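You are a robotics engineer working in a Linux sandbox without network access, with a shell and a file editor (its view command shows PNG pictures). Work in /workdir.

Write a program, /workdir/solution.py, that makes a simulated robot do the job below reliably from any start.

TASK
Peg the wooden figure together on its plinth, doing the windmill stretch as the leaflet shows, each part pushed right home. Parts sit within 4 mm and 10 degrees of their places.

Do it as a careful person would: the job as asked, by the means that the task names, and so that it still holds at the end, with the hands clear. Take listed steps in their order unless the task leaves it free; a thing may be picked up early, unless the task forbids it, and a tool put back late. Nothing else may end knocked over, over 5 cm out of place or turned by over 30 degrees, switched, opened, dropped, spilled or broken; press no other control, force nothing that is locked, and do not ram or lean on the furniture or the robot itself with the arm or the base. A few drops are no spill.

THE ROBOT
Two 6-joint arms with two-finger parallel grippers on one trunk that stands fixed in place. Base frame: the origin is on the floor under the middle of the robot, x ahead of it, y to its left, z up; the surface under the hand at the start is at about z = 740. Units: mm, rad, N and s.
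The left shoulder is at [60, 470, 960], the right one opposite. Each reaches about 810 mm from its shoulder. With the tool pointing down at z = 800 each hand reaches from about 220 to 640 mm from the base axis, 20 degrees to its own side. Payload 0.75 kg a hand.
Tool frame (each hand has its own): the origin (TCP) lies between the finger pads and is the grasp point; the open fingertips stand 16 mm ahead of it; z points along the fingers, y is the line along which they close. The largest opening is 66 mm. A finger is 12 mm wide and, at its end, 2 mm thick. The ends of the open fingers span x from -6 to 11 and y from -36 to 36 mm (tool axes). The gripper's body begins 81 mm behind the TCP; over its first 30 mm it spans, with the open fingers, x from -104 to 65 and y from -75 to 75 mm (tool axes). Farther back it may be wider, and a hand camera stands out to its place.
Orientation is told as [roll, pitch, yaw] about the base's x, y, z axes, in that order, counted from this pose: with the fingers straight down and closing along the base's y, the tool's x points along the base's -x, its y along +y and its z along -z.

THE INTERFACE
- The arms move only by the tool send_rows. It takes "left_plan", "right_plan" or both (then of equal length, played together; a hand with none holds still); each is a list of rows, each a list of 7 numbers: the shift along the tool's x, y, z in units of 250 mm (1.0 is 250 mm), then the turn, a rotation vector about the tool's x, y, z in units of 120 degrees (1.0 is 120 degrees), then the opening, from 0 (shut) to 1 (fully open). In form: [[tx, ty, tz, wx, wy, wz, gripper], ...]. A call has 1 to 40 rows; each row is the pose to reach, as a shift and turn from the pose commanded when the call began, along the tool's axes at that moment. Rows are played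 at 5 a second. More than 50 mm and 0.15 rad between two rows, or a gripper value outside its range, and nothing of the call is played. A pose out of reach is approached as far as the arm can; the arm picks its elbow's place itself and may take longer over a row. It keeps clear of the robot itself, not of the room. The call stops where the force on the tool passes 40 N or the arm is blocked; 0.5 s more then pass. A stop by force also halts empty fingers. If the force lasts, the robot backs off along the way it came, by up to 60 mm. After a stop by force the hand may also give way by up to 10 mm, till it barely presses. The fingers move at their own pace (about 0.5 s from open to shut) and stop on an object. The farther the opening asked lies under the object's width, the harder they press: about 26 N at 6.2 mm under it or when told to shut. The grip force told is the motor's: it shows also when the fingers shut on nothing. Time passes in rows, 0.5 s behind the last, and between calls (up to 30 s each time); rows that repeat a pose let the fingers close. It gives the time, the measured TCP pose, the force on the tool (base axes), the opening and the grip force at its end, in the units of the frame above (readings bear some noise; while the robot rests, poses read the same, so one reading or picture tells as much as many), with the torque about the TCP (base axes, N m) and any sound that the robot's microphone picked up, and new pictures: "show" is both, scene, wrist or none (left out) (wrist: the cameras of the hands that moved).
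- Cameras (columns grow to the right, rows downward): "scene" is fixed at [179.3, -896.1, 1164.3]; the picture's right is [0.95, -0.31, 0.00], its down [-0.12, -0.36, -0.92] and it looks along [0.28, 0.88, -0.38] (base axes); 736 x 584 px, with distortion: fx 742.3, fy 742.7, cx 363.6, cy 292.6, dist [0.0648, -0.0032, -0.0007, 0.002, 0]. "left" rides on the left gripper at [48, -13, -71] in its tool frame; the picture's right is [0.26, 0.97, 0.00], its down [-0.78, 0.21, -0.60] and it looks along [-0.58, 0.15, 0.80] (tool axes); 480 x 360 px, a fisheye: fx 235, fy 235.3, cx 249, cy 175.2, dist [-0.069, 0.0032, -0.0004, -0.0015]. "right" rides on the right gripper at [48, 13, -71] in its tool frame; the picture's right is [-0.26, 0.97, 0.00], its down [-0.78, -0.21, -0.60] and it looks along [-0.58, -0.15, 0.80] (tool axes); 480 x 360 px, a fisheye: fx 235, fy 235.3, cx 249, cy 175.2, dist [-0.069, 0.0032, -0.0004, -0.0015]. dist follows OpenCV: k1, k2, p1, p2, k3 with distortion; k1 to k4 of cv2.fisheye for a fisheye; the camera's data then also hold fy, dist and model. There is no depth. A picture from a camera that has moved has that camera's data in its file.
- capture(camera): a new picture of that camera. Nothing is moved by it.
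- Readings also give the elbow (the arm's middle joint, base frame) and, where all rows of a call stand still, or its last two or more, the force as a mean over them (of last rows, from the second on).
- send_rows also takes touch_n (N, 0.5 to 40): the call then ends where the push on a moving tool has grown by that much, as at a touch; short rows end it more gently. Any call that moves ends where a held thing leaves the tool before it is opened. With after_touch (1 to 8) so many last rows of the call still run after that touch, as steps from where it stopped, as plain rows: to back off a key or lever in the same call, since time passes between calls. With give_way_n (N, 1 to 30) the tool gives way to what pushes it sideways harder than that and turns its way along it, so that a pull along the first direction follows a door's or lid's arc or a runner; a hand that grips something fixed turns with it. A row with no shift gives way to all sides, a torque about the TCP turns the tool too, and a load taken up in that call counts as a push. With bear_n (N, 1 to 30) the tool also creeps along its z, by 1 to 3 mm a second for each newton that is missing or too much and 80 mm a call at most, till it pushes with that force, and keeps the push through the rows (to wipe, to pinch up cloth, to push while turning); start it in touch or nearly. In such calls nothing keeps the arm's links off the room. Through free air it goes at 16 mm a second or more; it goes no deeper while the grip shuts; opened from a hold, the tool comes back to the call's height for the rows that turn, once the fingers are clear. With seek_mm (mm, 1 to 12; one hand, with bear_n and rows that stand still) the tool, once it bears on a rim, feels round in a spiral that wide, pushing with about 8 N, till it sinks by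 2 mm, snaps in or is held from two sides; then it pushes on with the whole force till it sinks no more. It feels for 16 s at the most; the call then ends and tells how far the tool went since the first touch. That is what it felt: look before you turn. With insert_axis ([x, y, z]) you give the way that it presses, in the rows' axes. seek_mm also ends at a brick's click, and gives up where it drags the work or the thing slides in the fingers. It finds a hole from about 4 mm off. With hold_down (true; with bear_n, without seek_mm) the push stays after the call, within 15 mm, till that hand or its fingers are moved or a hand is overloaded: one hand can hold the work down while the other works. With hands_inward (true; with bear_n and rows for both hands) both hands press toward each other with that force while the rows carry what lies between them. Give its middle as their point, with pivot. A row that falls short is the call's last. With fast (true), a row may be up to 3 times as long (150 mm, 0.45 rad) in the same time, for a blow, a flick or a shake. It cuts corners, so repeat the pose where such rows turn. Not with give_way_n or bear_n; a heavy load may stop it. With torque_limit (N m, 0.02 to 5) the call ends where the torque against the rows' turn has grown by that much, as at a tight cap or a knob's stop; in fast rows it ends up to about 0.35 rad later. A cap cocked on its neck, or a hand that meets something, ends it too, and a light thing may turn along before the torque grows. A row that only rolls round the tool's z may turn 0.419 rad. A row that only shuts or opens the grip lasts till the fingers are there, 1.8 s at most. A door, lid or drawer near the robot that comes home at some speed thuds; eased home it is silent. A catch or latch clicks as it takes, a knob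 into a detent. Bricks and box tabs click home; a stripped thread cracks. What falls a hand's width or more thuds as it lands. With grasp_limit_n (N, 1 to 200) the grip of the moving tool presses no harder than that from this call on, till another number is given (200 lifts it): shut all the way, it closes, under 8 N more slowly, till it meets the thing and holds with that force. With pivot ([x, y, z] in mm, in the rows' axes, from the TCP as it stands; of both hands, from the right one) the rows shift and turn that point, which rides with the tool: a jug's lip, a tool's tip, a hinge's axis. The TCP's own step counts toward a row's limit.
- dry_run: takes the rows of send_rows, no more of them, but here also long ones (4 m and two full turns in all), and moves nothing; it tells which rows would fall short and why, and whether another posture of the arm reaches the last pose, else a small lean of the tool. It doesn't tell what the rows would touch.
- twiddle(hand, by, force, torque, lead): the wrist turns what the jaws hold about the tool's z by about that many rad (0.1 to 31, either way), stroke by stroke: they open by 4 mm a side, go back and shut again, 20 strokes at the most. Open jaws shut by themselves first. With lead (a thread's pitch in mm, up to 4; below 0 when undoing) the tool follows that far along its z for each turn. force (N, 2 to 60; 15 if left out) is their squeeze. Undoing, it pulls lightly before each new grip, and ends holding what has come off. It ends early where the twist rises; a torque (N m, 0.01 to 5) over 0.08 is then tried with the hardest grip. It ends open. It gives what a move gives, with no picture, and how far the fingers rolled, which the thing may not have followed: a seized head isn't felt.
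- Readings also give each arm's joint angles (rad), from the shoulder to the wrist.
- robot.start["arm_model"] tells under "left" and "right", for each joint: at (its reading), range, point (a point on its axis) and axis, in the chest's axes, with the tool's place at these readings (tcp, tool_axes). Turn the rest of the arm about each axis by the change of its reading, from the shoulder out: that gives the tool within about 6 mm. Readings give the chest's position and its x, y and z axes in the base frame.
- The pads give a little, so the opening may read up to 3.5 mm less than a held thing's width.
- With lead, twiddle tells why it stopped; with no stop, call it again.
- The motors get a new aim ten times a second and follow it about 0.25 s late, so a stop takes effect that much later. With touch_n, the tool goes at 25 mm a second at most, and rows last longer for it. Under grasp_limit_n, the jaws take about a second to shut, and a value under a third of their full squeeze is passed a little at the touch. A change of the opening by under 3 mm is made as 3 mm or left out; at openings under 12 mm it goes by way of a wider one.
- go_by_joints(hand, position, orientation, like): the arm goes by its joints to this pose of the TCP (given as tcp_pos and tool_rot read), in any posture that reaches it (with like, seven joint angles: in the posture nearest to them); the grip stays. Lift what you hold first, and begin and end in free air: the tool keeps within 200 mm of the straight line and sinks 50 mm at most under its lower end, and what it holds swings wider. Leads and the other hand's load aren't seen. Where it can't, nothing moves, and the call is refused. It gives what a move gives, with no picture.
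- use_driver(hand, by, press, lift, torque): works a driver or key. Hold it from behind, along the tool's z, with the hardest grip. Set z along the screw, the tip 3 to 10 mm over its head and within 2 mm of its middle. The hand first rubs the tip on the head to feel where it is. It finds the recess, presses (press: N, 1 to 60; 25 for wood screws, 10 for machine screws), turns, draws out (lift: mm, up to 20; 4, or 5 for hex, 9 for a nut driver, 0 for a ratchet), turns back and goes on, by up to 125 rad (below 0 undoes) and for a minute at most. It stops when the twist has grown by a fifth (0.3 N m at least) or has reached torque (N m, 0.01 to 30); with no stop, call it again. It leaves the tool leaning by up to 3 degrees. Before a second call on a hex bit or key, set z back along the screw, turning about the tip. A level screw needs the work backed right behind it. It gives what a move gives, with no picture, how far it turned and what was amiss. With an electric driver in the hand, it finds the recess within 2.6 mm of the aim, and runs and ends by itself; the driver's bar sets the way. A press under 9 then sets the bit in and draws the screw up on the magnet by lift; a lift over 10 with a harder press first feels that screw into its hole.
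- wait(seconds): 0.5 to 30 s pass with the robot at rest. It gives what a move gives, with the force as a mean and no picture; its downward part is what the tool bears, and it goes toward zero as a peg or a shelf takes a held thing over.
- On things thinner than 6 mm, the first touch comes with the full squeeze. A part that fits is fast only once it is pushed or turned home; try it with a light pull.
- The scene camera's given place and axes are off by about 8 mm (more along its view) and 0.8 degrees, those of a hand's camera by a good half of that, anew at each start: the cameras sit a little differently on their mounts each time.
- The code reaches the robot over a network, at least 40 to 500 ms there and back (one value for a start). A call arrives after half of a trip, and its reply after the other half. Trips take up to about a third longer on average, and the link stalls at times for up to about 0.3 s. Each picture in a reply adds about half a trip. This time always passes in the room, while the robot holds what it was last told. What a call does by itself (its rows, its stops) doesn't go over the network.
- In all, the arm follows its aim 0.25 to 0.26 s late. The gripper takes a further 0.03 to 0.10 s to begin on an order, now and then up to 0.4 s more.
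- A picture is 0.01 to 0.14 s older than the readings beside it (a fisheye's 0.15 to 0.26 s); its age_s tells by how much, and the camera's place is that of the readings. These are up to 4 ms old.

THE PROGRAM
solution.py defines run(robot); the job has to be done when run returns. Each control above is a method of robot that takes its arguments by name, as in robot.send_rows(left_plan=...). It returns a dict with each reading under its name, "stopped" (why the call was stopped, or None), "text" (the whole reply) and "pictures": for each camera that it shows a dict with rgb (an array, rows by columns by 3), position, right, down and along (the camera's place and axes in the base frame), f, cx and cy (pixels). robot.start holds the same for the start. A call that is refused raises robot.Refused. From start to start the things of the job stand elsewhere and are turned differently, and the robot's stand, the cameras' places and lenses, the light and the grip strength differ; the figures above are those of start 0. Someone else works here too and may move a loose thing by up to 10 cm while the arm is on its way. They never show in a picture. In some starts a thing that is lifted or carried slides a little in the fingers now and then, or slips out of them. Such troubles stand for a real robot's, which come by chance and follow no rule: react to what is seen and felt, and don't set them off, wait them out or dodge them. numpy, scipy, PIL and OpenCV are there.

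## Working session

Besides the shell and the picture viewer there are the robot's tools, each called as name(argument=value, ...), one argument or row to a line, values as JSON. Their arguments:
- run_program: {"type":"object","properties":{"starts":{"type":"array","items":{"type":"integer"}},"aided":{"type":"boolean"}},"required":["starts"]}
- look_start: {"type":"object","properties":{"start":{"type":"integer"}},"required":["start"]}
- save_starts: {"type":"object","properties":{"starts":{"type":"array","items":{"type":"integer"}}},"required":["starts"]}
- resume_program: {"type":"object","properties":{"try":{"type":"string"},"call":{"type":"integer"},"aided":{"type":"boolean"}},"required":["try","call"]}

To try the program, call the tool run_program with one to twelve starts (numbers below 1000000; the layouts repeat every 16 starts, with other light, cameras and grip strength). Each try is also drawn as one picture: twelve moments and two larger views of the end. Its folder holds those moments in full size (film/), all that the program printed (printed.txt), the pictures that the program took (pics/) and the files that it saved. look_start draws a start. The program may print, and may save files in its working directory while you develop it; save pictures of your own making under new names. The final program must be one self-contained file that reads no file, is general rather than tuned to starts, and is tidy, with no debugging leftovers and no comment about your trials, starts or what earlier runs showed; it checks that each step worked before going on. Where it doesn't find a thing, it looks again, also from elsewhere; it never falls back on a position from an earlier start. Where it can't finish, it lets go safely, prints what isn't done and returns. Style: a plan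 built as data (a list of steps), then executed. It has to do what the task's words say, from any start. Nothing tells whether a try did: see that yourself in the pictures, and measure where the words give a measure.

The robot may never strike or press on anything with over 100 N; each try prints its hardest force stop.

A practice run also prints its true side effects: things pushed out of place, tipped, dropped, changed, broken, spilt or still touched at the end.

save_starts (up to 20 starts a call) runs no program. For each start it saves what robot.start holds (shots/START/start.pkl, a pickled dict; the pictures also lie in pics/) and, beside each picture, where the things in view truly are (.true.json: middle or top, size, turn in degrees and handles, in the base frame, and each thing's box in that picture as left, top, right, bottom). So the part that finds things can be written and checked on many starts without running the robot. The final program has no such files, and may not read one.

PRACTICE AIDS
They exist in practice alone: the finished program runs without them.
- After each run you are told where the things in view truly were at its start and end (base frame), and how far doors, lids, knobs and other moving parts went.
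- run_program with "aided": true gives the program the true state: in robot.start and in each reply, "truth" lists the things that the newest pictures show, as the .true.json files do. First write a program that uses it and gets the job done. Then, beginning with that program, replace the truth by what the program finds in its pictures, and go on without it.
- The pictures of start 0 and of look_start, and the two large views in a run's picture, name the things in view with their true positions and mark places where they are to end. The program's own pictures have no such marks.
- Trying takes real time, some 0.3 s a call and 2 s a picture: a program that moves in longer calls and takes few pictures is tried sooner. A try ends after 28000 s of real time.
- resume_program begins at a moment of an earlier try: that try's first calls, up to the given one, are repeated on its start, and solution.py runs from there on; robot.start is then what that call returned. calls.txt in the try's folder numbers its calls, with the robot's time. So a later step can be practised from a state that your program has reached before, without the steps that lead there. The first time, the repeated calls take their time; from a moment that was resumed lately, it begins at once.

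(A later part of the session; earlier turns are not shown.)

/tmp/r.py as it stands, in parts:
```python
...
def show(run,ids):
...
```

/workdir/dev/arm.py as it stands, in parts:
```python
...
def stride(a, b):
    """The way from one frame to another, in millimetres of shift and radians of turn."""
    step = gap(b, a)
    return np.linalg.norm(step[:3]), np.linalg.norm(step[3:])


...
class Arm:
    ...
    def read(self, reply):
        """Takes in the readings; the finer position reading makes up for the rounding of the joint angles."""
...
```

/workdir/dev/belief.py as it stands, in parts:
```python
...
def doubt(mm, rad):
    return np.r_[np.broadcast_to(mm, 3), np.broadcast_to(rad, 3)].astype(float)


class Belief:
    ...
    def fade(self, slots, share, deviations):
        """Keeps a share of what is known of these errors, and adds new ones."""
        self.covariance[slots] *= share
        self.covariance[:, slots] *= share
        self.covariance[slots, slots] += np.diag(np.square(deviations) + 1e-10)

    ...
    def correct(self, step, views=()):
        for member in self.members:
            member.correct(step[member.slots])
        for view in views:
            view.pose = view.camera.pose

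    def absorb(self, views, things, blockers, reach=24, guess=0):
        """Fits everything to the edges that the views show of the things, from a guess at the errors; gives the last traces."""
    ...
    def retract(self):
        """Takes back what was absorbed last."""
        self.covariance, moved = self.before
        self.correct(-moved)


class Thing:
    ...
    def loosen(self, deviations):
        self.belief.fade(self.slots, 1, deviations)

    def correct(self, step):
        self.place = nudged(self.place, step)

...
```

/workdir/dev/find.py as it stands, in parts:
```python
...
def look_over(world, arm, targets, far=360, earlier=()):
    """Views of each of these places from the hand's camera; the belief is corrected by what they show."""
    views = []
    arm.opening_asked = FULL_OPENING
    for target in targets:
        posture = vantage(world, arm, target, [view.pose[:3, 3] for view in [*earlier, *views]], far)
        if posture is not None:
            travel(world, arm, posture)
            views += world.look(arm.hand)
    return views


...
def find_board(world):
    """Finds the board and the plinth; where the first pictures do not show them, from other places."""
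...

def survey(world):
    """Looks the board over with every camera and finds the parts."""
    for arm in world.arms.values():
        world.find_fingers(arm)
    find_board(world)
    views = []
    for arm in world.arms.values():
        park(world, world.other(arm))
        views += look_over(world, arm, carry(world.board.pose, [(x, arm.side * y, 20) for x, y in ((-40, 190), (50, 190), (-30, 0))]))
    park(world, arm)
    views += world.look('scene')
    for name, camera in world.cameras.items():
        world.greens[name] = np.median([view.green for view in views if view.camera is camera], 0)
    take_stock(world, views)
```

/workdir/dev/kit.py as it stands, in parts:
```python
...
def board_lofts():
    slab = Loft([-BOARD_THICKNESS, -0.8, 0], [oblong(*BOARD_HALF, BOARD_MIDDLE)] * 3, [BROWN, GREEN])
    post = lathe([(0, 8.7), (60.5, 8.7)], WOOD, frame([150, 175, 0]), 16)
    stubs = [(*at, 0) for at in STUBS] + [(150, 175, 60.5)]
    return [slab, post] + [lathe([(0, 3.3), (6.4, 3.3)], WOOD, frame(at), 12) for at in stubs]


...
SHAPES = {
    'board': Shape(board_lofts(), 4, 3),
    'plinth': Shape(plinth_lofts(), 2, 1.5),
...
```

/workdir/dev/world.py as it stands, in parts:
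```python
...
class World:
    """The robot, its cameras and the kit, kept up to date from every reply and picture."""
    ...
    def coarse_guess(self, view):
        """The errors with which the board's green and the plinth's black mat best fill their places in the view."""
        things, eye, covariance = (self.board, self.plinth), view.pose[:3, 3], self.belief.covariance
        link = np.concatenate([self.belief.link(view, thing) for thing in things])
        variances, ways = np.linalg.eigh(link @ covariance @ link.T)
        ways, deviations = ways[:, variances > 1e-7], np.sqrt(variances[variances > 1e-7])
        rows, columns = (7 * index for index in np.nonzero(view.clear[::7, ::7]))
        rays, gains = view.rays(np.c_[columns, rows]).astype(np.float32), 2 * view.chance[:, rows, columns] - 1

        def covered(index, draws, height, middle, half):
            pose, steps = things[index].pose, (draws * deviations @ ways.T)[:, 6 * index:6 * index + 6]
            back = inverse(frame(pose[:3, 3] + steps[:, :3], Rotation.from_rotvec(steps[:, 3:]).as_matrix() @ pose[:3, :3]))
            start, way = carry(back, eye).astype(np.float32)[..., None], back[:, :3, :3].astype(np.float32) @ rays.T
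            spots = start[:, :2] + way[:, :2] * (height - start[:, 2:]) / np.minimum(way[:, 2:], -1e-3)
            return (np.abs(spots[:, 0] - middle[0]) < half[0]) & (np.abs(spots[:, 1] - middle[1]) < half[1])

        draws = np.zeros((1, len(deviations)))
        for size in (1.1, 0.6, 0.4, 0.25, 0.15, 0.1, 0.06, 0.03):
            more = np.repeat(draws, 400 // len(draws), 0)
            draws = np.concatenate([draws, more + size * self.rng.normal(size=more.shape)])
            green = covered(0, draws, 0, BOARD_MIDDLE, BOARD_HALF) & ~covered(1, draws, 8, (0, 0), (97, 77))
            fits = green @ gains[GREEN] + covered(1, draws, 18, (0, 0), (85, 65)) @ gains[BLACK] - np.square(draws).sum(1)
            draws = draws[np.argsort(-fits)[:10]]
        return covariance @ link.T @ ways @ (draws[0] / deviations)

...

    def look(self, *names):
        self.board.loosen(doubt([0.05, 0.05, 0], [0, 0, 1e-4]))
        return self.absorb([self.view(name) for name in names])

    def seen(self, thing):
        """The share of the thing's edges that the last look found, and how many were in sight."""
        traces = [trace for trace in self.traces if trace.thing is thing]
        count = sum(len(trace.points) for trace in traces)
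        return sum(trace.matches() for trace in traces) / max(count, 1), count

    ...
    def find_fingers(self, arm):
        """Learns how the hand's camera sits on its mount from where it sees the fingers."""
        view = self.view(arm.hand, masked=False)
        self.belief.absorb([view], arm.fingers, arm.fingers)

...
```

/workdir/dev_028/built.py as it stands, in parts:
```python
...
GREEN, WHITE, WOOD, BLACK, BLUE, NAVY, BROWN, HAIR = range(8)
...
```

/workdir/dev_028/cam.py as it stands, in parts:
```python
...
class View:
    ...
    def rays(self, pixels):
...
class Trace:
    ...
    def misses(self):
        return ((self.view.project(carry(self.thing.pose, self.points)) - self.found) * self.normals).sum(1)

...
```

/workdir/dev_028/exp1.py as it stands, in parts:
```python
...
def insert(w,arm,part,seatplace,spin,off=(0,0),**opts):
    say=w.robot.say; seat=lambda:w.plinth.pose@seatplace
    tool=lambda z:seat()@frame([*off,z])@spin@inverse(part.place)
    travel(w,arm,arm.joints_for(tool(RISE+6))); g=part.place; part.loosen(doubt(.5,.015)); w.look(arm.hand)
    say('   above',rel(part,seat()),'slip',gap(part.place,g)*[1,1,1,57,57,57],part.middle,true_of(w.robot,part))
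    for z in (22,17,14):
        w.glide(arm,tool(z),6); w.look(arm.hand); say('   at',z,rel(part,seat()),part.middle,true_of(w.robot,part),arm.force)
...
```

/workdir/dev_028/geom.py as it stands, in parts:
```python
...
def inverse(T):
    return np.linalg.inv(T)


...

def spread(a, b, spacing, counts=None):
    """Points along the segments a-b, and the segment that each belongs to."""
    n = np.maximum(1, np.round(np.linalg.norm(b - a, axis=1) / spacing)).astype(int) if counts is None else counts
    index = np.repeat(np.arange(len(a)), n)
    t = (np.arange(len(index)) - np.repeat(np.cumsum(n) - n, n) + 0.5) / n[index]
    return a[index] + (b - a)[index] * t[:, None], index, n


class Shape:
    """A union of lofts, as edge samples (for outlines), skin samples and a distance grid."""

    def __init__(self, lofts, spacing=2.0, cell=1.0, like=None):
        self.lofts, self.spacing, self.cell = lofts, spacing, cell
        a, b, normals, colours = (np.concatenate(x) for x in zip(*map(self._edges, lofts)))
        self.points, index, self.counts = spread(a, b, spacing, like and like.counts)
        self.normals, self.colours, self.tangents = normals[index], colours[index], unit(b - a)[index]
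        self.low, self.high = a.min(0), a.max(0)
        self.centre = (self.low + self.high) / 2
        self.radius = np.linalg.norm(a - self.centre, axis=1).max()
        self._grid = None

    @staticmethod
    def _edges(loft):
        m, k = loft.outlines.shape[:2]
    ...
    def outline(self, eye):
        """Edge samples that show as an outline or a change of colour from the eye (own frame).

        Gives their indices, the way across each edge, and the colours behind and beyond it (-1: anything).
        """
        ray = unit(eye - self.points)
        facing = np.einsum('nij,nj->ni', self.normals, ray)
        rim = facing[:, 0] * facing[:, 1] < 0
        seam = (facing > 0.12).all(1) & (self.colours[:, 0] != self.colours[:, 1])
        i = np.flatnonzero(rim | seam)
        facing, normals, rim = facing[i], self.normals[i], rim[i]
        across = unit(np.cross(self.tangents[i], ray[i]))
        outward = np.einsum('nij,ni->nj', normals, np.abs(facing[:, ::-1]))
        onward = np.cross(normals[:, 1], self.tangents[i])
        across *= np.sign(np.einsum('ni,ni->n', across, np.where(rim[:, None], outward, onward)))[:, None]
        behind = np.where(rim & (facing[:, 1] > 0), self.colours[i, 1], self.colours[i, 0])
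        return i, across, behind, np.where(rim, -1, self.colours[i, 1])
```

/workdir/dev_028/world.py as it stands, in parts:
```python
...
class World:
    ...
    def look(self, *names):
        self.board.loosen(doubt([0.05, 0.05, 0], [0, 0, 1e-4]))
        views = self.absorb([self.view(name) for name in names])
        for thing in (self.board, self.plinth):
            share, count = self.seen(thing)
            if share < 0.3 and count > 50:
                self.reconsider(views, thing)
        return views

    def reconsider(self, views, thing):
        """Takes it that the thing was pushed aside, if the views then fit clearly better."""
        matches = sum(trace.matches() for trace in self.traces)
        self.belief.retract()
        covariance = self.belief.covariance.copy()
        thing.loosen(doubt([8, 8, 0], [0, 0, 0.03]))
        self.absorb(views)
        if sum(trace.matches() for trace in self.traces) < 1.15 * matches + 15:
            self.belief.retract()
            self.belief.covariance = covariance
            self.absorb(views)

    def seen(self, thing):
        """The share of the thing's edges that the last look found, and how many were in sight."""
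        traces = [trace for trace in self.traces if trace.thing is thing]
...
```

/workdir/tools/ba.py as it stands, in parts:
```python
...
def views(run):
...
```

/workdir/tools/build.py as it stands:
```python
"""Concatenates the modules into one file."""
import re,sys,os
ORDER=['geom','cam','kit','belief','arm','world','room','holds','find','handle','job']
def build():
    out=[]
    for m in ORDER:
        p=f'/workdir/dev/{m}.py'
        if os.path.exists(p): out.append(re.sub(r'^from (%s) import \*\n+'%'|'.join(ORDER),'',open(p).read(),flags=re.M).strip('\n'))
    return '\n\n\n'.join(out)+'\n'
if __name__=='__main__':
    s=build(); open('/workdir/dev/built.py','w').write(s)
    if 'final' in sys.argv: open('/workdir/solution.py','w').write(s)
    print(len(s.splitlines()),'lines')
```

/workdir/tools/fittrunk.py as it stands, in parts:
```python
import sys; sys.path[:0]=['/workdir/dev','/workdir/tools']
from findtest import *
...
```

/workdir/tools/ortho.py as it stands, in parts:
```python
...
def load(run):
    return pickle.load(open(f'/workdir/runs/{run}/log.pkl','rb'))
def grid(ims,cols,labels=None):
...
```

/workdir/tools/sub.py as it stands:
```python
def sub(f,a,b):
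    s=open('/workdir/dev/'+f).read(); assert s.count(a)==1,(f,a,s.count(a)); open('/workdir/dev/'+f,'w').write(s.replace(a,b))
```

```bash
cd /workdir && cat > tools/regtest.py <<'EOF'
"""regtest.py RUNGLOB [stress]: replays the survey's registration."""
import sys,glob,pickle,time; sys.path[:0]=['/workdir/dev']
from harness import *
def pic(v):
    p=dict(v['picture']); p['rgb']=cv2.imdecode(np.frombuffer(p['rgb'],np.uint8),1); return p
stress=float(sys.argv[2]) if len(sys.argv)>2 else 0
for d in sorted(glob.glob('/workdir/runs/'+sys.argv[1])):
    try: L=pickle.load(open(d+'/log.pkl','rb')); V=pickle.load(open(d+'/views.pkl','rb'))
    except Exception: continue
    if len(V)<12 or V[0]['call']>3: continue
    start=L[0][2]; first=[v for v in V[:6] if v['call']<=2]
    for v in first[2:5]: start['pictures'][v['camera']]=pic(v)
    bycall={v['call']:v for v in V[:2]+V[5:30]}
    class R:
        def capture(s,camera): return {'pictures':{camera:pic(bycall[s.n])}}
    r=R(); r.start=start; w=World(r)
    for r.n,a in zip((1,2),w.arms.values()): w.find_fingers(a)
    t0=time.time(); find_board(w); out=['%.2f/%.2f'%(w.seen(w.board)[0],w.seen(w.plinth)[0])]
    for a in w.arms.values(): a.correct(np.random.normal(size=17)*np.r_[a.LASTING,a.LOCAL]*stress)
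    n=0
    for r.n,(name,k,rep) in enumerate(L):
        if r.n<3: continue
        if name=='send_rows':
            for a in w.arms.values(): a.read(rep)
        elif name=='capture':
            v=w.look(k['camera'])[0]; n+=1; old=bycall[r.n]
            e=stride(inverse(w.plinth.pose)@v.pose,inverse(old['things'][1][1])@old['pose'])
            out.append('%s %.2f/%.2f e%.1f'%(k['camera'][0],w.seen(w.board)[0],w.seen(w.plinth)[0],e[0]))
            if n==7: break
    print(d[-11:],*out,'%.0fs'%(time.time()-t0),sep='|',flush=True)
EOF
cat >> dev/find.py <<'EOF'


def follow_plinth(world):
    """Finds the plinth anew if the last look, of the scene camera too, missed it: someone may have moved it or the board."""
    share, count = world.seen(world.plinth)
    for thing in (world.plinth, world.board) if share < 0.3 and count > 40 else ():
        covariance, view = world.belief.covariance.copy(), world.view('scene')
        thing.loosen(doubt([40, 40, 0], [0, 0, 0.15]))
        world.absorb([view])
        if world.seen(world.plinth)[0] > max(0.45, share + 0.25):
            return
        world.belief.retract()
        world.belief.covariance = covariance
        world.absorb([view])
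EOF
python3 tools/build.py; (python3 tools/regtest.py '028*' & python3 tools/regtest.py '01[34]*'; wait)
```

```text
2263 lines
013_start11|0.52/0.67|l 0.42/0.76 e0.1|l 0.53/0.79 e0.6|l 0.46/0.90 e0.6|r 0.56/0.63 e4.6|r 0.49/0.61 e2.0|r 0.46/0.97 e1.8|s 0.52/0.64 e0.7|14s
028_start32|0.65/0.67|l 0.17/0.74 e11.9|l 0.63/0.64 e1.0|l 0.60/0.87 e0.6|r 0.47/0.82 e5.5|r 0.74/0.86 e2.3|r 0.71/0.88 e1.1|s 0.63/0.66 e1.6|14s
013_start14|0.63/0.52|l 0.74/0.89 e1.4|l 0.55/0.53 e1.2|l 0.64/0.87 e0.3|r 0.70/0.52 e4.5|r 0.69/0.73 e2.4|r 0.73/0.66 e1.9|s 0.62/0.52 e0.6|3s
028_start33|0.50/0.80|l 0.23/0.80 e3.0|l 0.55/0.68 e1.4|l 0.73/0.87 e0.3|r 0.47/0.60 e2.8|r 0.44/0.74 e1.2|r 0.50/0.85 e0.1|s 0.50/0.73 e0.4|3s
/013_start3|0.75/0.70|l 0.59/0.87 e3.9|l 0.42/0.86 e1.0|l 0.59/0.97 e0.9|r 0.55/0.69 e4.4|r 0.52/0.75 e3.3|r 0.48/0.98 e2.8|s 0.76/0.73 e0.9|3s
028_start34|0.06/0.50|l 0.09/0.75 e35.5|l 0.14/0.48 e34.2|l 0.23/0.83 e6.3|r 0.58/0.59 e6.9|r 0.39/0.45 e8.9|r 0.40/0.93 e4.0|s 0.08/0.47 e62.8|3s
/013_start7|0.61/0.50|l 0.68/0.81 e1.2|l 0.51/0.76 e2.1|l 0.49/0.80 e0.5|r 0.40/0.63 e0.5|r 0.66/0.90 e1.2|r 0.54/0.71 e0.8|s 0.54/0.68 e0.5|3s
028_start36|0.60/0.60|l 0.19/0.75 e2.9|l 0.57/0.68 e1.3|l 0.47/0.85 e0.1|r 0.34/0.57 e9.6|r 0.33/0.46 e6.0|r 0.31/0.65 e2.2|s 0.58/0.60 e1.2|3s
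014_start16|0.67/0.68|l 0.18/0.79 e4.0|l 0.49/0.58 e1.6|l 0.43/0.86 e0.3|r 0.41/0.60 e11.8|r 0.44/0.52 e3.6|r 0.45/0.88 e3.1|s 0.67/0.71 e1.1|3s
028_start38|0.61/0.71|l 0.24/0.74 e4.3|l 0.56/0.70 e0.3|l 0.54/0.85 e0.4|r 0.45/0.76 e2.5|r 0.67/0.95 e0.6|r 0.39/0.86 e0.5|s 0.56/0.69 e0.9|3s
014_start18|0.67/0.75|l 0.23/0.74 e1.3|l 0.56/0.65 e1.5|l 0.62/0.83 e0.2|r 0.45/0.80 e1.1|r 0.49/0.90 e1.4|r 0.41/0.94 e0.8|s 0.68/0.72 e0.3|3s
028_start39|0.47/0.51|l 0.18/0.85 e4.8|l 0.61/0.65 e1.7|l 0.55/0.75 e0.7|r 0.36/0.71 e2.9|r 0.74/0.81 e1.3|r 0.56/0.88 e0.9|s 0.48/0.58 e0.7|3s
014_start20|0.72/0.71|l 0.19/0.79 e2.2|l 0.58/0.65 e1.1|l 0.50/0.85 e0.4|r 0.34/0.71 e6.1|r 0.35/0.44 e8.1|r 0.32/0.44 e10.5|s 0.72/0.76 e3.2|3s
028_start40|0.53/0.82|l 0.25/0.75 e2.4|l 0.52/0.61 e1.9|l 0.67/0.87 e0.5|r 0.40/0.59 e4.8|r 0.44/0.68 e1.4|r 0.40/0.89 e0.8|s 0.57/0.69 e1.0|3s
014_start24|0.57/0.78|l 0.20/0.77 e2.3|l 0.64/0.52 e0.9|l 0.70/0.87 e0.5|r 0.40/0.68 e1.5|r 0.39/0.79 e1.1|r 0.43/0.86 e0.2|s 0.57/0.75 e1.5|3s
```

```bash
cd /workdir && sed -i "s|            if n==7: break|            if 'ov' in sys.argv: cv2.imwrite('/tmp/reg_%s_%d.png'%(d[-2:],n),overlay(v,w.traces,2 if v.fisheye else 1)[...,::-1])\n            if n==7: break|" tools/regtest.py && (python3 tools/regtest.py '028_start34' 0 ov & python3 tools/regtest.py '014_start20' 0 ov; wait) && python3 -c "
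import cv2,numpy as np
I=[cv2.resize(cv2.imread(f'/tmp/reg_{a}.png'),(880,660)) for a in ('34_7','34_1','20_1','20_6')]
cv2.imwrite('/tmp/m.png',np.vstack([np.hstack(I[:2]),np.hstack(I[2:])]))"
```

```text
014_start20|0.72/0.71|l 0.19/0.79 e2.2|l 0.58/0.65 e1.1|l 0.50/0.85 e0.4|r 0.34/0.71 e6.1|r 0.35/0.44 e8.1|r 0.32/0.44 e10.5|s 0.72/0.76 e3.2|7s
028_start34|0.06/0.50|l 0.09/0.75 e35.5|l 0.14/0.48 e34.2|l 0.23/0.83 e6.3|r 0.58/0.59 e6.9|r 0.39/0.45 e8.9|r 0.40/0.93 e4.0|s 0.08/0.47 e62.8|7s
```

View /tmp/m.png

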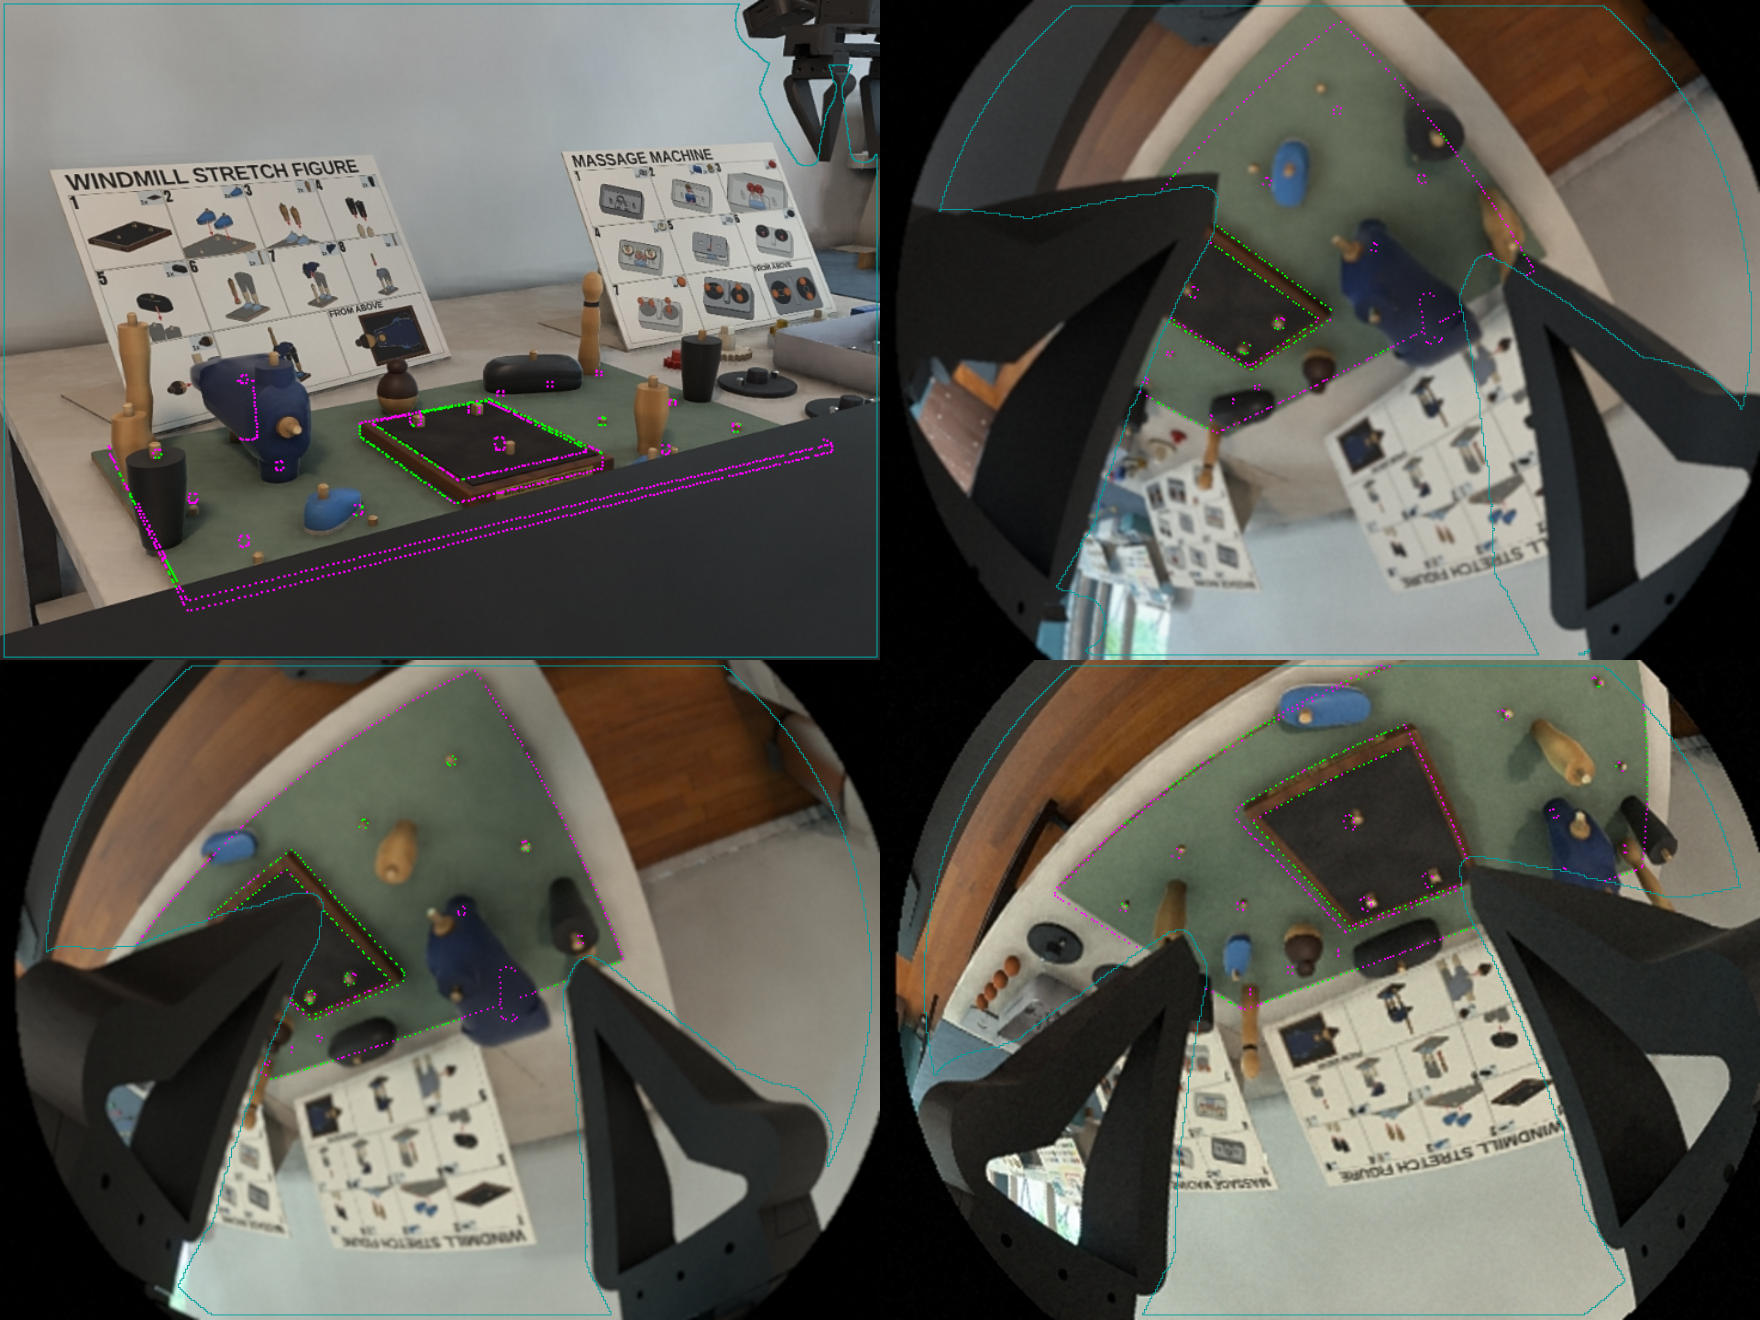

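```bash
cd /workdir && python3 - <<'EOF'
import sys; sys.path.insert(0,'/workdir/tools')
from sub import sub
sub('world.py',"rays, gains = view.rays(np.c_[columns, rows]).astype(np.float32), 2 * view.chance[:, rows, columns] - 1",
"""rays, chance = view.rays(np.c_[columns, rows]).astype(np.float32), view.chance[:, rows, columns]
        # What is dark or coloured may stand before the board; the white table does not.
        as_board, as_mat = 1.2 * chance[GREEN] - 0.8 * chance[WHITE] - 0.2, 0.6 * chance[BLACK] - chance[GREEN] - 0.3""")
sub('world.py',"green @ gains[GREEN] + covered(1, draws, 18, (0, 0), (85, 65)) @ gains[BLACK]","green @ as_board + covered(1, draws, 18, (0, 0), (85, 65)) @ as_mat")
EOF
python3 tools/build.py; cat > /tmp/dbg.py <<'EOF'
s=open('/workdir/tools/regtest.py').read().replace("            if n==7: break","""            if n in (1,4):
                t=[t for t in w.traces if t.thing is w.board][0]; m=t.misses()
                for name,sel in dict(front=t.points[:,0]<-144,back=t.points[:,0]>194,left=t.points[:,1]>299,right=t.points[:,1]<-299).items():
                    if sel.any(): print(n,name,sel.sum(),'miss',np.percentile(m[sel],[10,50,90]),'worth',np.percentile(t.worth[sel],[10,50,90]),t.reach)
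            if n==7: break""")
exec(s)
EOF
(python3 /tmp/dbg.py '028_start34' 0 ov & python3 /tmp/dbg.py '014_start20' 0 ov > /tmp/b.txt; wait; cat /tmp/b.txt)
```

```text
2265 lines
1 front 50 miss [-0.2  0.2  0.4] worth [0.9 1.  1. ] 3
1 back 63 miss [-2.5 -0.   3.5] worth [0. 0. 1.] 3
1 left 63 miss [-2.2 -0.7  0.5] worth [0. 0. 1.] 3
1 right 18 miss [-0.1  0.2  3.4] worth [0. 1. 1.] 3
4 front 117 miss [-0.2  0.3  0.6] worth [0.  0.5 1. ] 3
4 back 42 miss [-2.1  0.3  0.8] worth [0. 1. 1.] 3
4 left 15 miss [-0.   0.1  3.8] worth [0.9 1.  1. ] 3
4 right 58 miss [-1.5 -0.7  1.1] worth [0. 1. 1.] 3
028_start34|0.22/0.71|l 0.42/0.86 e6.4|l 0.53/0.69 e1.7|l 0.51/0.81 e2.0|r 0.59/0.61 e1.9|r 0.47/0.79 e3.6|r 0.45/0.91 e0.7|s 0.25/0.73 e0.5|6s
1 front 80 miss [-1.6 -0.3  0.2] worth [0. 0. 0.] 3
1 back 61 miss [-2.8 -0.   2. ] worth [0. 1. 1.] 3
1 left 64 miss [-3.7 -0.8 -0.5] worth [0. 0. 0.] 3
1 right 3 miss [1.  2.4 3.6] worth [0.  0.  0.8] 3
4 front 100 miss [-1.7  0.4  1. ] worth [0. 0. 0.] 3
4 back 61 miss [-1.8 -0.1  2.3] worth [0. 1. 1.] 3
4 left 3 miss [1.8 1.8 4.1] worth [0.2 1.  1. ] 3
4 right 57 miss [-0.6 -0.2  3.2] worth [0. 1. 1.] 3
014_start20|0.72/0.73|l 0.19/0.81 e2.4|l 0.58/0.66 e1.1|l 0.50/0.86 e0.4|r 0.35/0.72 e6.1|r 0.39/0.23 e7.0|r 0.48/0.65 e2.6|s 0.72/0.78 e3.4|7s
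```

```bash
cd /workdir && python3 - <<'EOF'
import sys; sys.path.insert(0,'/workdir/tools')
from sub import sub
sub('geom.py','''    """A union of lofts, as edge samples (for outlines), skin samples and a distance grid."""

    def __init__(self, lofts, spacing=2.0, cell=1.0, like=None):
        self.lofts, self.spacing, self.cell = lofts, spacing, cell
        a, b, normals, colours = (np.concatenate(x) for x in zip(*map(self._edges, lofts)))
        self.points, index, self.counts = spread(a, b, spacing, like and like.counts)
''','''    """A union of lofts, as edge samples and a distance grid; a face seen at a lesser angle than grazing does not show."""

    def __init__(self, lofts, spacing=2.0, cell=1.0, grazing=0.0):
        self.lofts, self.cell, self.grazing = lofts, cell, grazing
        a, b, normals, colours = (np.concatenate(x) for x in zip(*map(self._edges, lofts)))
        self.points, index = spread(a, b, spacing)
''')
sub('geom.py','''def spread(a, b, spacing, counts=None):''','''def spread(a, b, spacing):''')
sub('geom.py',""".astype(int) if counts is None else counts""",""".astype(int)""")
sub('geom.py',"""t[:, None], index, n
""","""t[:, None], index
""")
sub('geom.py',"""        facing = np.einsum('nij,nj->ni', self.normals, ray)
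        rim = facing[:, 0] * facing[:, 1] < 0
        seam = (facing > 0.12).all(1)""","""        facing = np.einsum('nij,nj->ni', self.normals, ray) - self.grazing
        rim = facing[:, 0] * facing[:, 1] < 0
        seam = (facing > 0.12 - self.grazing).all(1)""")
sub('kit.py',"Shape(board_lofts(), 4, 3)","Shape(board_lofts(), 4, 3, 0.12)")
sub('world.py','''        return self.absorb([self.view(name) for name in names])
''','''        views = self.absorb([self.view(name) for name in names])
        share, count = self.seen(self.plinth, views[0])
        if names[0] in self.arms and share < 0.35 and count > 50:
            arm = self.arms[names[0]]
            self.reconsider(views, arm.slots, np.r_[arm.LASTING / 3, arm.LOCAL * 2])
        return views

    def reconsider(self, views, slots, deviations):
        """Doubts these errors anew, if the views last absorbed then fit clearly better; tells whether they do."""
        matches = sum(trace.matches() for trace in self.traces)
        self.belief.retract()
        covariance = self.belief.covariance.copy()
        self.belief.fade(slots, 1, deviations)
        self.absorb(views)
        if sum(trace.matches() for trace in self.traces) > 1.15 * matches + 15:
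            return True
        self.belief.retract()
        self.belief.covariance = covariance
        self.absorb(views)
        return False
''')
sub('world.py','''    def seen(self, thing):
        """The share of the thing's edges that the last look found, and how many were in sight."""
        traces = [trace for trace in self.traces if trace.thing is thing]
''','''    def seen(self, thing, view=None):
        """The share of the thing's edges that the last look, or this view of it, found, and how many were in sight."""
        traces = [trace for trace in self.traces if trace.thing is thing and view in (None, trace.view)]
''')
s=open('/workdir/dev/find.py').read()
s=s[:s.index('def follow_plinth')].rstrip()+'\n'
s=s.replace('''def survey(world):''','''def follow_plinth(world):
    """Finds the plinth anew if the last look missed it: someone may have moved it, or the whole board."""
    share, count = world.seen(world.plinth)
    if share < 0.35 and count > 40:
        views = world.look('scene')
        for thing in (world.plinth, world.board) if world.seen(world.plinth)[0] < 0.35 else ():
            if world.reconsider(views, thing.slots, doubt([40, 40, 0], [0, 0, 0.15])):
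                break


def survey(world):''')
open('/workdir/dev/find.py','w').write(s)
EOF
python3 tools/build.py; (python3 tools/regtest.py '028*' 1 & python3 tools/regtest.py '01[34]*' 1 > /tmp/b.txt; wait; cat /tmp/b.txt)
```

```text
2280 lines
028_start32|0.65/0.68|l 0.62/0.65 e5.7|l 0.62/0.68 e1.3|l 0.59/0.86 e0.8|r 0.66/0.81 e4.0|r 0.74/0.86 e2.2|r 0.72/0.90 e0.8|s 0.64/0.64 e0.2|6s
028_start33|0.50/0.81|l 0.65/0.78 e3.5|l 0.55/0.70 e1.9|l 0.73/0.88 e0.6|r 0.50/0.60 e2.5|r 0.39/0.70 e2.3|r 0.62/0.86 e0.4|s 0.50/0.74 e2.4|3s
028_start34|0.21/0.71|l 0.51/0.81 e10.5|l 0.48/0.65 e2.1|l 0.50/0.84 e2.7|r 0.61/0.61 e3.7|r 0.49/0.81 e5.1|r 0.49/0.92 e1.2|s 0.24/0.74 e1.3|4s
028_start36|0.60/0.60|l 0.63/0.77 e3.6|l 0.53/0.70 e0.8|l 0.49/0.85 e0.8|r 0.69/0.55 e9.9|r 0.43/0.43 e9.9|r 0.21/0.50 e11.6|s 0.58/0.60 e1.9|3s
028_start38|0.61/0.72|l 0.53/0.76 e1.4|l 0.56/0.69 e1.7|l 0.52/0.84 e1.3|r 0.53/0.73 e6.3|r 0.66/0.94 e3.2|r 0.41/0.85 e1.1|s 0.56/0.70 e1.1|3s
028_start39|0.45/0.56|l 0.67/0.81 e4.8|l 0.61/0.67 e0.7|l 0.58/0.73 e1.4|r 0.51/0.64 e6.6|r 0.75/0.86 e1.5|r 0.55/0.87 e2.2|s 0.47/0.56 e0.8|4s
028_start40|0.65/0.81|l 0.62/0.76 e2.0|l 0.46/0.54 e1.5|l 0.70/0.89 e1.0|r 0.46/0.63 e4.7|r 0.44/0.69 e1.0|r 0.45/0.90 e0.9|s 0.69/0.62 e3.4|3s
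013_start11|0.60/0.70|l 0.41/0.76 e1.6|l 0.52/0.79 e0.6|l 0.44/0.90 e0.5|r 0.57/0.61 e4.5|r 0.44/0.63 e4.0|r 0.46/0.96 e2.9|s 0.60/0.66 e2.2|6s
013_start14|0.78/0.50|l 0.74/0.89 e1.7|l 0.57/0.53 e1.9|l 0.64/0.87 e0.6|r 0.69/0.53 e4.1|r 0.68/0.66 e2.1|r 0.71/0.65 e2.8|s 0.77/0.50 e5.1|3s
/013_start3|0.76/0.69|l 0.58/0.87 e4.5|l 0.38/0.84 e1.3|l 0.57/0.97 e1.2|r 0.44/0.65 e3.1|r 0.44/0.70 e5.3|r 0.47/0.98 e2.3|s 0.75/0.74 e1.3|4s
/013_start7|0.61/0.46|l 0.68/0.82 e1.0|l 0.50/0.76 e3.0|l 0.49/0.81 e0.4|r 0.61/0.56 e2.0|r 0.69/0.90 e2.8|r 0.52/0.44 e3.3|s 0.52/0.71 e1.2|3s
014_start16|0.67/0.68|l 0.66/0.78 e3.4|l 0.50/0.59 e2.3|l 0.45/0.84 e3.0|r 0.54/0.62 e16.8|r 0.40/0.56 e5.4|r 0.43/0.88 e5.4|s 0.66/0.71 e1.8|3s
014_start18|0.67/0.75|l 0.54/0.73 e2.9|l 0.57/0.64 e3.1|l 0.62/0.80 e1.0|r 0.45/0.80 e1.8|r 0.50/0.90 e1.9|r 0.44/0.93 e1.0|s 0.67/0.72 e0.7|4s
014_start20|0.72/0.73|l 0.62/0.75 e8.2|l 0.57/0.70 e3.9|l 0.50/0.84 e0.5|r 0.67/0.69 e7.4|r 0.68/0.78 e1.8|r 0.48/0.88 e1.6|s 0.73/0.77 e0.3|3s
014_start24|0.57/0.78|l 0.60/0.71 e2.1|l 0.63/0.60 e1.8|l 0.70/0.88 e0.5|r 0.49/0.46 e8.2|r 0.42/0.72 e5.5|r 0.47/0.86 e2.9|s 0.57/0.74 e0.3|2s
```

```bash
cd /workdir && python3 - <<'EOF'
import sys; sys.path.insert(0,'/workdir/tools')
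from sub import sub
sub('world.py','''    def look(self, *names):
''','''    def look(self, *names, enough=0.35):
        """Takes and absorbs views; where a hand finds less than enough of the plinth's edges, its arm is doubted."""
''')
sub('world.py','share < 0.35 and count > 50:','share < enough and count > 50:')
sub('find.py','views += world.look(arm.hand)','views += world.look(arm.hand, enough=0.8)')
sub('find.py','((-40, 190), (50, 190), (-30, 0))','((-30, 0), (-40, 190), (50, 190))')
EOF
sed -i "s/v=w.look(k\['camera'\])\[0\]/v=w.look(k['camera'],enough=.8)[0]/" tools/regtest.py
python3 tools/build.py; (python3 tools/regtest.py '028*' 1 & python3 tools/regtest.py '01[34]*' 1 > /tmp/b.txt; wait; cat /tmp/b.txt)
```

```text
2281 lines
028_start32|0.65/0.68|l 0.65/0.65 e4.9|l 0.62/0.66 e0.7|l 0.60/0.86 e1.1|r 0.58/0.85 e8.1|r 0.72/0.88 e1.7|r 0.71/0.89 e1.0|s 0.62/0.66 e1.4|15s
028_start33|0.50/0.81|l 0.62/0.69 e3.7|l 0.57/0.71 e2.6|l 0.72/0.91 e0.6|r 0.51/0.59 e2.8|r 0.41/0.72 e4.3|r 0.62/0.86 e2.2|s 0.50/0.73 e1.6|5s
028_start34|0.21/0.71|l 0.52/0.81 e10.7|l 0.52/0.69 e2.8|l 0.50/0.85 e2.6|r 0.66/0.63 e4.5|r 0.45/0.81 e4.1|r 0.47/0.92 e1.6|s 0.25/0.73 e1.1|4s
028_start36|0.60/0.60|l 0.64/0.75 e4.7|l 0.54/0.70 e2.3|l 0.49/0.85 e1.5|r 0.59/0.49 e15.9|r 0.50/0.47 e15.7|r 0.34/0.83 e4.5|s 0.58/0.60 e2.0|5s
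028_start38|0.61/0.72|l 0.52/0.75 e2.3|l 0.57/0.70 e1.1|l 0.53/0.84 e1.3|r 0.56/0.75 e5.6|r 0.66/0.94 e1.6|r 0.41/0.85 e1.9|s 0.55/0.70 e1.7|5s
028_start39|0.45/0.56|l 0.67/0.81 e5.3|l 0.63/0.66 e1.7|l 0.58/0.78 e1.1|r 0.53/0.66 e1.2|r 0.74/0.81 e2.6|r 0.58/0.90 e1.5|s 0.47/0.55 e1.5|5s
028_start40|0.65/0.81|l 0.63/0.76 e3.1|l 0.53/0.63 e3.4|l 0.69/0.89 e1.6|r 0.44/0.62 e5.5|r 0.42/0.62 e3.5|r 0.45/0.91 e1.7|s 0.71/0.74 e3.4|6s
013_start11|0.60/0.70|l 0.39/0.72 e2.0|l 0.53/0.77 e1.7|l 0.43/0.90 e0.9|r 0.55/0.65 e2.6|r 0.47/0.64 e2.1|r 0.47/0.96 e2.0|s 0.60/0.67 e2.3|17s
013_start14|0.78/0.50|l 0.75/0.90 e1.1|l 0.58/0.50 e1.0|l 0.63/0.87 e0.9|r 0.69/0.49 e3.8|r 0.68/0.67 e2.2|r 0.72/0.66 e2.7|s 0.78/0.50 e5.1|5s
/013_start3|0.76/0.69|l 0.59/0.87 e3.0|l 0.41/0.81 e1.7|l 0.58/0.96 e0.8|r 0.50/0.69 e3.1|r 0.48/0.76 e3.6|r 0.49/0.99 e0.9|s 0.76/0.73 e1.2|4s
/013_start7|0.61/0.46|l 0.67/0.84 e1.3|l 0.51/0.75 e2.0|l 0.48/0.79 e1.1|r 0.51/0.64 e2.5|r 0.66/0.89 e2.1|r 0.52/0.64 e1.4|s 0.53/0.70 e0.9|5s
014_start16|0.67/0.68|l 0.61/0.58 e19.8|l 0.48/0.59 e5.0|l 0.49/0.83 e1.3|r 0.59/0.55 e12.5|r 0.41/0.52 e3.5|r 0.49/0.85 e3.0|s 0.67/0.70 e0.8|5s
014_start18|0.67/0.75|l 0.55/0.75 e3.4|l 0.57/0.67 e2.1|l 0.62/0.84 e0.7|r 0.47/0.75 e3.5|r 0.49/0.89 e2.4|r 0.47/0.94 e1.1|s 0.68/0.72 e0.3|5s
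014_start20|0.72/0.73|l 0.61/0.73 e1.6|l 0.56/0.69 e1.4|l 0.48/0.85 e1.1|r 0.65/0.72 e8.8|r 0.69/0.80 e3.2|r 0.49/0.84 e1.6|s 0.72/0.76 e0.4|5s
014_start24|0.57/0.78|l 0.13/0.33 e26.2|l 0.61/0.59 e3.5|l 0.71/0.88 e0.3|r 0.45/0.65 e2.0|r 0.40/0.73 e2.3|r 0.45/0.88 e2.6|s 0.57/0.74 e2.1|3s
```

```bash
cd /workdir && python3 - <<'EOF'
s=open('tools/regtest.py').read()
s=s.replace("""    for r.n,(name,k,rep) in enumerate(L):
        if r.n<3: continue
""","""    C=[i for i,x in enumerate(L) if x[0]=='capture' and i>2][:7]
    for r.n in [j for i in (2,0,1,5,3,4,6) for j in (C[i]-1,C[i])]:
        name,k,rep=L[r.n]
""")
open('tools/regtest.py','w').write(s)
EOF
for st in 0.5 1; do (python3 tools/regtest.py '028*' $st & python3 tools/regtest.py '01[34]*' $st > /tmp/b.txt; wait; cat /tmp/b.txt) | sed 's/|[lrs] /|/g'; done
```

```text
028_start32|0.65/0.68|0.61/0.87 e0.7|0.63/0.70 e1.4|0.59/0.65 e1.7|0.70/0.89 e1.6|0.66/0.86 e0.7|0.73/0.88 e2.2|0.63/0.65 e0.8|8s
028_start33|0.50/0.81|0.74/0.89 e0.3|0.62/0.74 e1.3|0.56/0.69 e2.0|0.64/0.87 e1.8|0.41/0.59 e3.1|0.50/0.73 e2.1|0.50/0.73 e1.2|5s
028_start34|0.21/0.71|0.51/0.86 e1.2|0.42/0.82 e4.1|0.50/0.68 e1.7|0.48/0.93 e1.5|0.58/0.61 e1.7|0.48/0.70 e3.2|0.25/0.74 e0.8|4s
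028_start36|0.60/0.60|0.48/0.85 e0.3|0.61/0.77 e2.7|0.56/0.64 e0.6|0.35/0.84 e2.3|0.55/0.69 e0.8|0.68/0.55 e2.1|0.58/0.62 e2.1|5s
028_start38|0.61/0.72|0.52/0.86 e1.4|0.51/0.74 e2.1|0.56/0.70 e1.4|0.40/0.83 e2.8|0.53/0.69 e2.8|0.66/0.93 e0.9|0.56/0.70 e1.7|4s
028_start39|0.45/0.56|0.55/0.80 e1.3|0.69/0.84 e3.4|0.62/0.65 e1.6|0.56/0.90 e0.8|0.50/0.68 e0.9|0.76/0.78 e2.8|0.47/0.55 e0.8|4s
028_start40|0.65/0.81|0.69/0.90 e1.1|0.63/0.76 e3.9|0.49/0.60 e2.5|0.42/0.90 e1.1|0.44/0.59 e1.9|0.43/0.55 e1.8|0.67/0.69 e3.4|4s
013_start11|0.60/0.70|0.42/0.90 e1.7|0.40/0.77 e2.5|0.54/0.79 e1.7|0.49/0.97 e2.4|0.55/0.62 e3.7|0.53/0.68 e2.1|0.59/0.66 e2.3|8s
013_start14|0.78/0.50|0.64/0.86 e0.8|0.73/0.91 e2.9|0.56/0.51 e0.5|0.73/0.64 e4.0|0.66/0.57 e2.6|0.67/0.73 e2.1|0.78/0.50 e5.0|5s
/013_start3|0.76/0.69|0.56/0.96 e0.6|0.59/0.87 e3.3|0.41/0.84 e2.2|0.51/0.98 e2.2|0.45/0.68 e1.9|0.53/0.76 e5.1|0.76/0.73 e0.9|4s
/013_start7|0.61/0.46|0.48/0.83 e0.8|0.68/0.82 e1.0|0.49/0.73 e1.7|0.52/0.71 e3.9|0.53/0.66 e6.0|0.68/0.88 e2.1|0.52/0.71 e1.2|4s
014_start16|0.67/0.68|0.49/0.87 e0.9|0.68/0.71 e2.3|0.50/0.57 e0.7|0.49/0.83 e2.9|0.56/0.62 e2.8|0.42/0.52 e1.3|0.66/0.72 e1.5|4s
014_start18|0.67/0.75|0.61/0.83 e1.1|0.52/0.73 e2.9|0.57/0.63 e2.3|0.42/0.94 e0.9|0.44/0.81 e0.4|0.49/0.85 e0.8|0.67/0.73 e0.1|4s
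014_start20|0.72/0.73|0.50/0.86 e0.9|0.61/0.74 e2.6|0.53/0.69 e1.5|0.49/0.83 e1.5|0.54/0.80 e2.6|0.69/0.81 e0.8|0.72/0.75 e1.2|3s
014_start24|0.57/0.78|0.71/0.88 e0.6|0.61/0.74 e2.3|0.66/0.55 e1.1|0.41/0.89 e1.9|0.45/0.62 e2.0|0.37/0.64 e1.8|0.57/0.74 e1.4|4s
028_start32|0.65/0.68|0.60/0.87 e0.6|0.63/0.65 e1.5|0.62/0.61 e2.7|0.69/0.89 e1.5|0.72/0.82 e2.1|0.74/0.85 e2.6|0.64/0.65 e1.2|13s
028_start33|0.50/0.81|0.74/0.90 e0.6|0.62/0.77 e1.3|0.57/0.70 e1.9|0.65/0.87 e1.9|0.42/0.60 e3.2|0.47/0.71 e1.8|0.50/0.73 e1.5|4s
028_start34|0.21/0.71|0.50/0.85 e1.1|0.36/0.88 e4.4|0.50/0.65 e3.0|0.49/0.92 e2.1|0.58/0.64 e1.6|0.48/0.67 e2.3|0.25/0.73 e0.6|4s
028_start36|0.60/0.60|0.48/0.86 e0.8|0.63/0.79 e1.6|0.55/0.68 e1.7|0.33/0.84 e2.0|0.53/0.64 e1.0|0.69/0.60 e2.0|0.58/0.62 e1.4|4s
028_start38|0.61/0.72|0.53/0.85 e1.2|0.52/0.76 e3.1|0.57/0.69 e1.9|0.40/0.83 e2.8|0.54/0.65 e1.9|0.66/0.95 e1.5|0.56/0.70 e1.6|4s
028_start39|0.45/0.56|0.54/0.80 e1.0|0.65/0.83 e4.1|0.60/0.64 e2.3|0.57/0.91 e0.8|0.51/0.67 e2.6|0.75/0.72 e3.8|0.47/0.55 e0.7|4s
028_start40|0.65/0.81|0.69/0.90 e1.1|0.64/0.72 e2.9|0.49/0.59 e2.9|0.42/0.89 e1.5|0.45/0.51 e3.4|0.41/0.39 e5.4|0.67/0.70 e3.1|4s
013_start11|0.60/0.70|0.44/0.89 e1.4|0.39/0.77 e3.0|0.54/0.78 e1.8|0.47/0.98 e1.8|0.52/0.59 e5.0|0.53/0.66 e3.4|0.59/0.66 e2.3|14s
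013_start14|0.78/0.50|0.63/0.85 e1.3|0.72/0.85 e5.1|0.56/0.51 e2.5|0.70/0.66 e6.2|0.66/0.62 e4.2|0.67/0.69 e2.1|0.78/0.50 e5.0|4s
/013_start3|0.76/0.69|0.56/0.96 e0.3|0.57/0.85 e3.6|0.41/0.82 e2.1|0.50/0.98 e2.1|0.37/0.70 e2.3|0.49/0.75 e5.2|0.76/0.73 e2.1|4s
/013_start7|0.61/0.46|0.49/0.82 e0.8|0.69/0.81 e2.5|0.51/0.71 e3.6|0.54/0.70 e3.2|0.51/0.61 e5.6|0.67/0.89 e2.4|0.53/0.69 e4.1|4s
014_start16|0.67/0.68|0.51/0.86 e0.9|0.68/0.77 e2.6|0.51/0.57 e1.2|0.48/0.83 e3.5|0.47/0.63 e6.7|0.37/0.51 e6.1|0.66/0.72 e0.8|4s
014_start18|0.67/0.75|0.62/0.84 e1.4|0.53/0.68 e2.4|0.53/0.57 e3.0|0.41/0.94 e0.9|0.41/0.81 e2.4|0.49/0.87 e2.2|0.67/0.72 e0.1|3s
014_start20|0.72/0.73|0.50/0.84 e1.6|0.62/0.74 e3.5|0.53/0.65 e1.7|0.51/0.84 e1.3|0.68/0.74 e3.8|0.69/0.74 e2.9|0.72/0.76 e0.8|4s
014_start24|0.57/0.78|0.72/0.89 e1.0|0.61/0.71 e1.1|0.63/0.55 e0.9|0.41/0.88 e1.5|0.45/0.63 e2.3|0.38/0.68 e1.8|0.57/0.75 e1.1|3s
```

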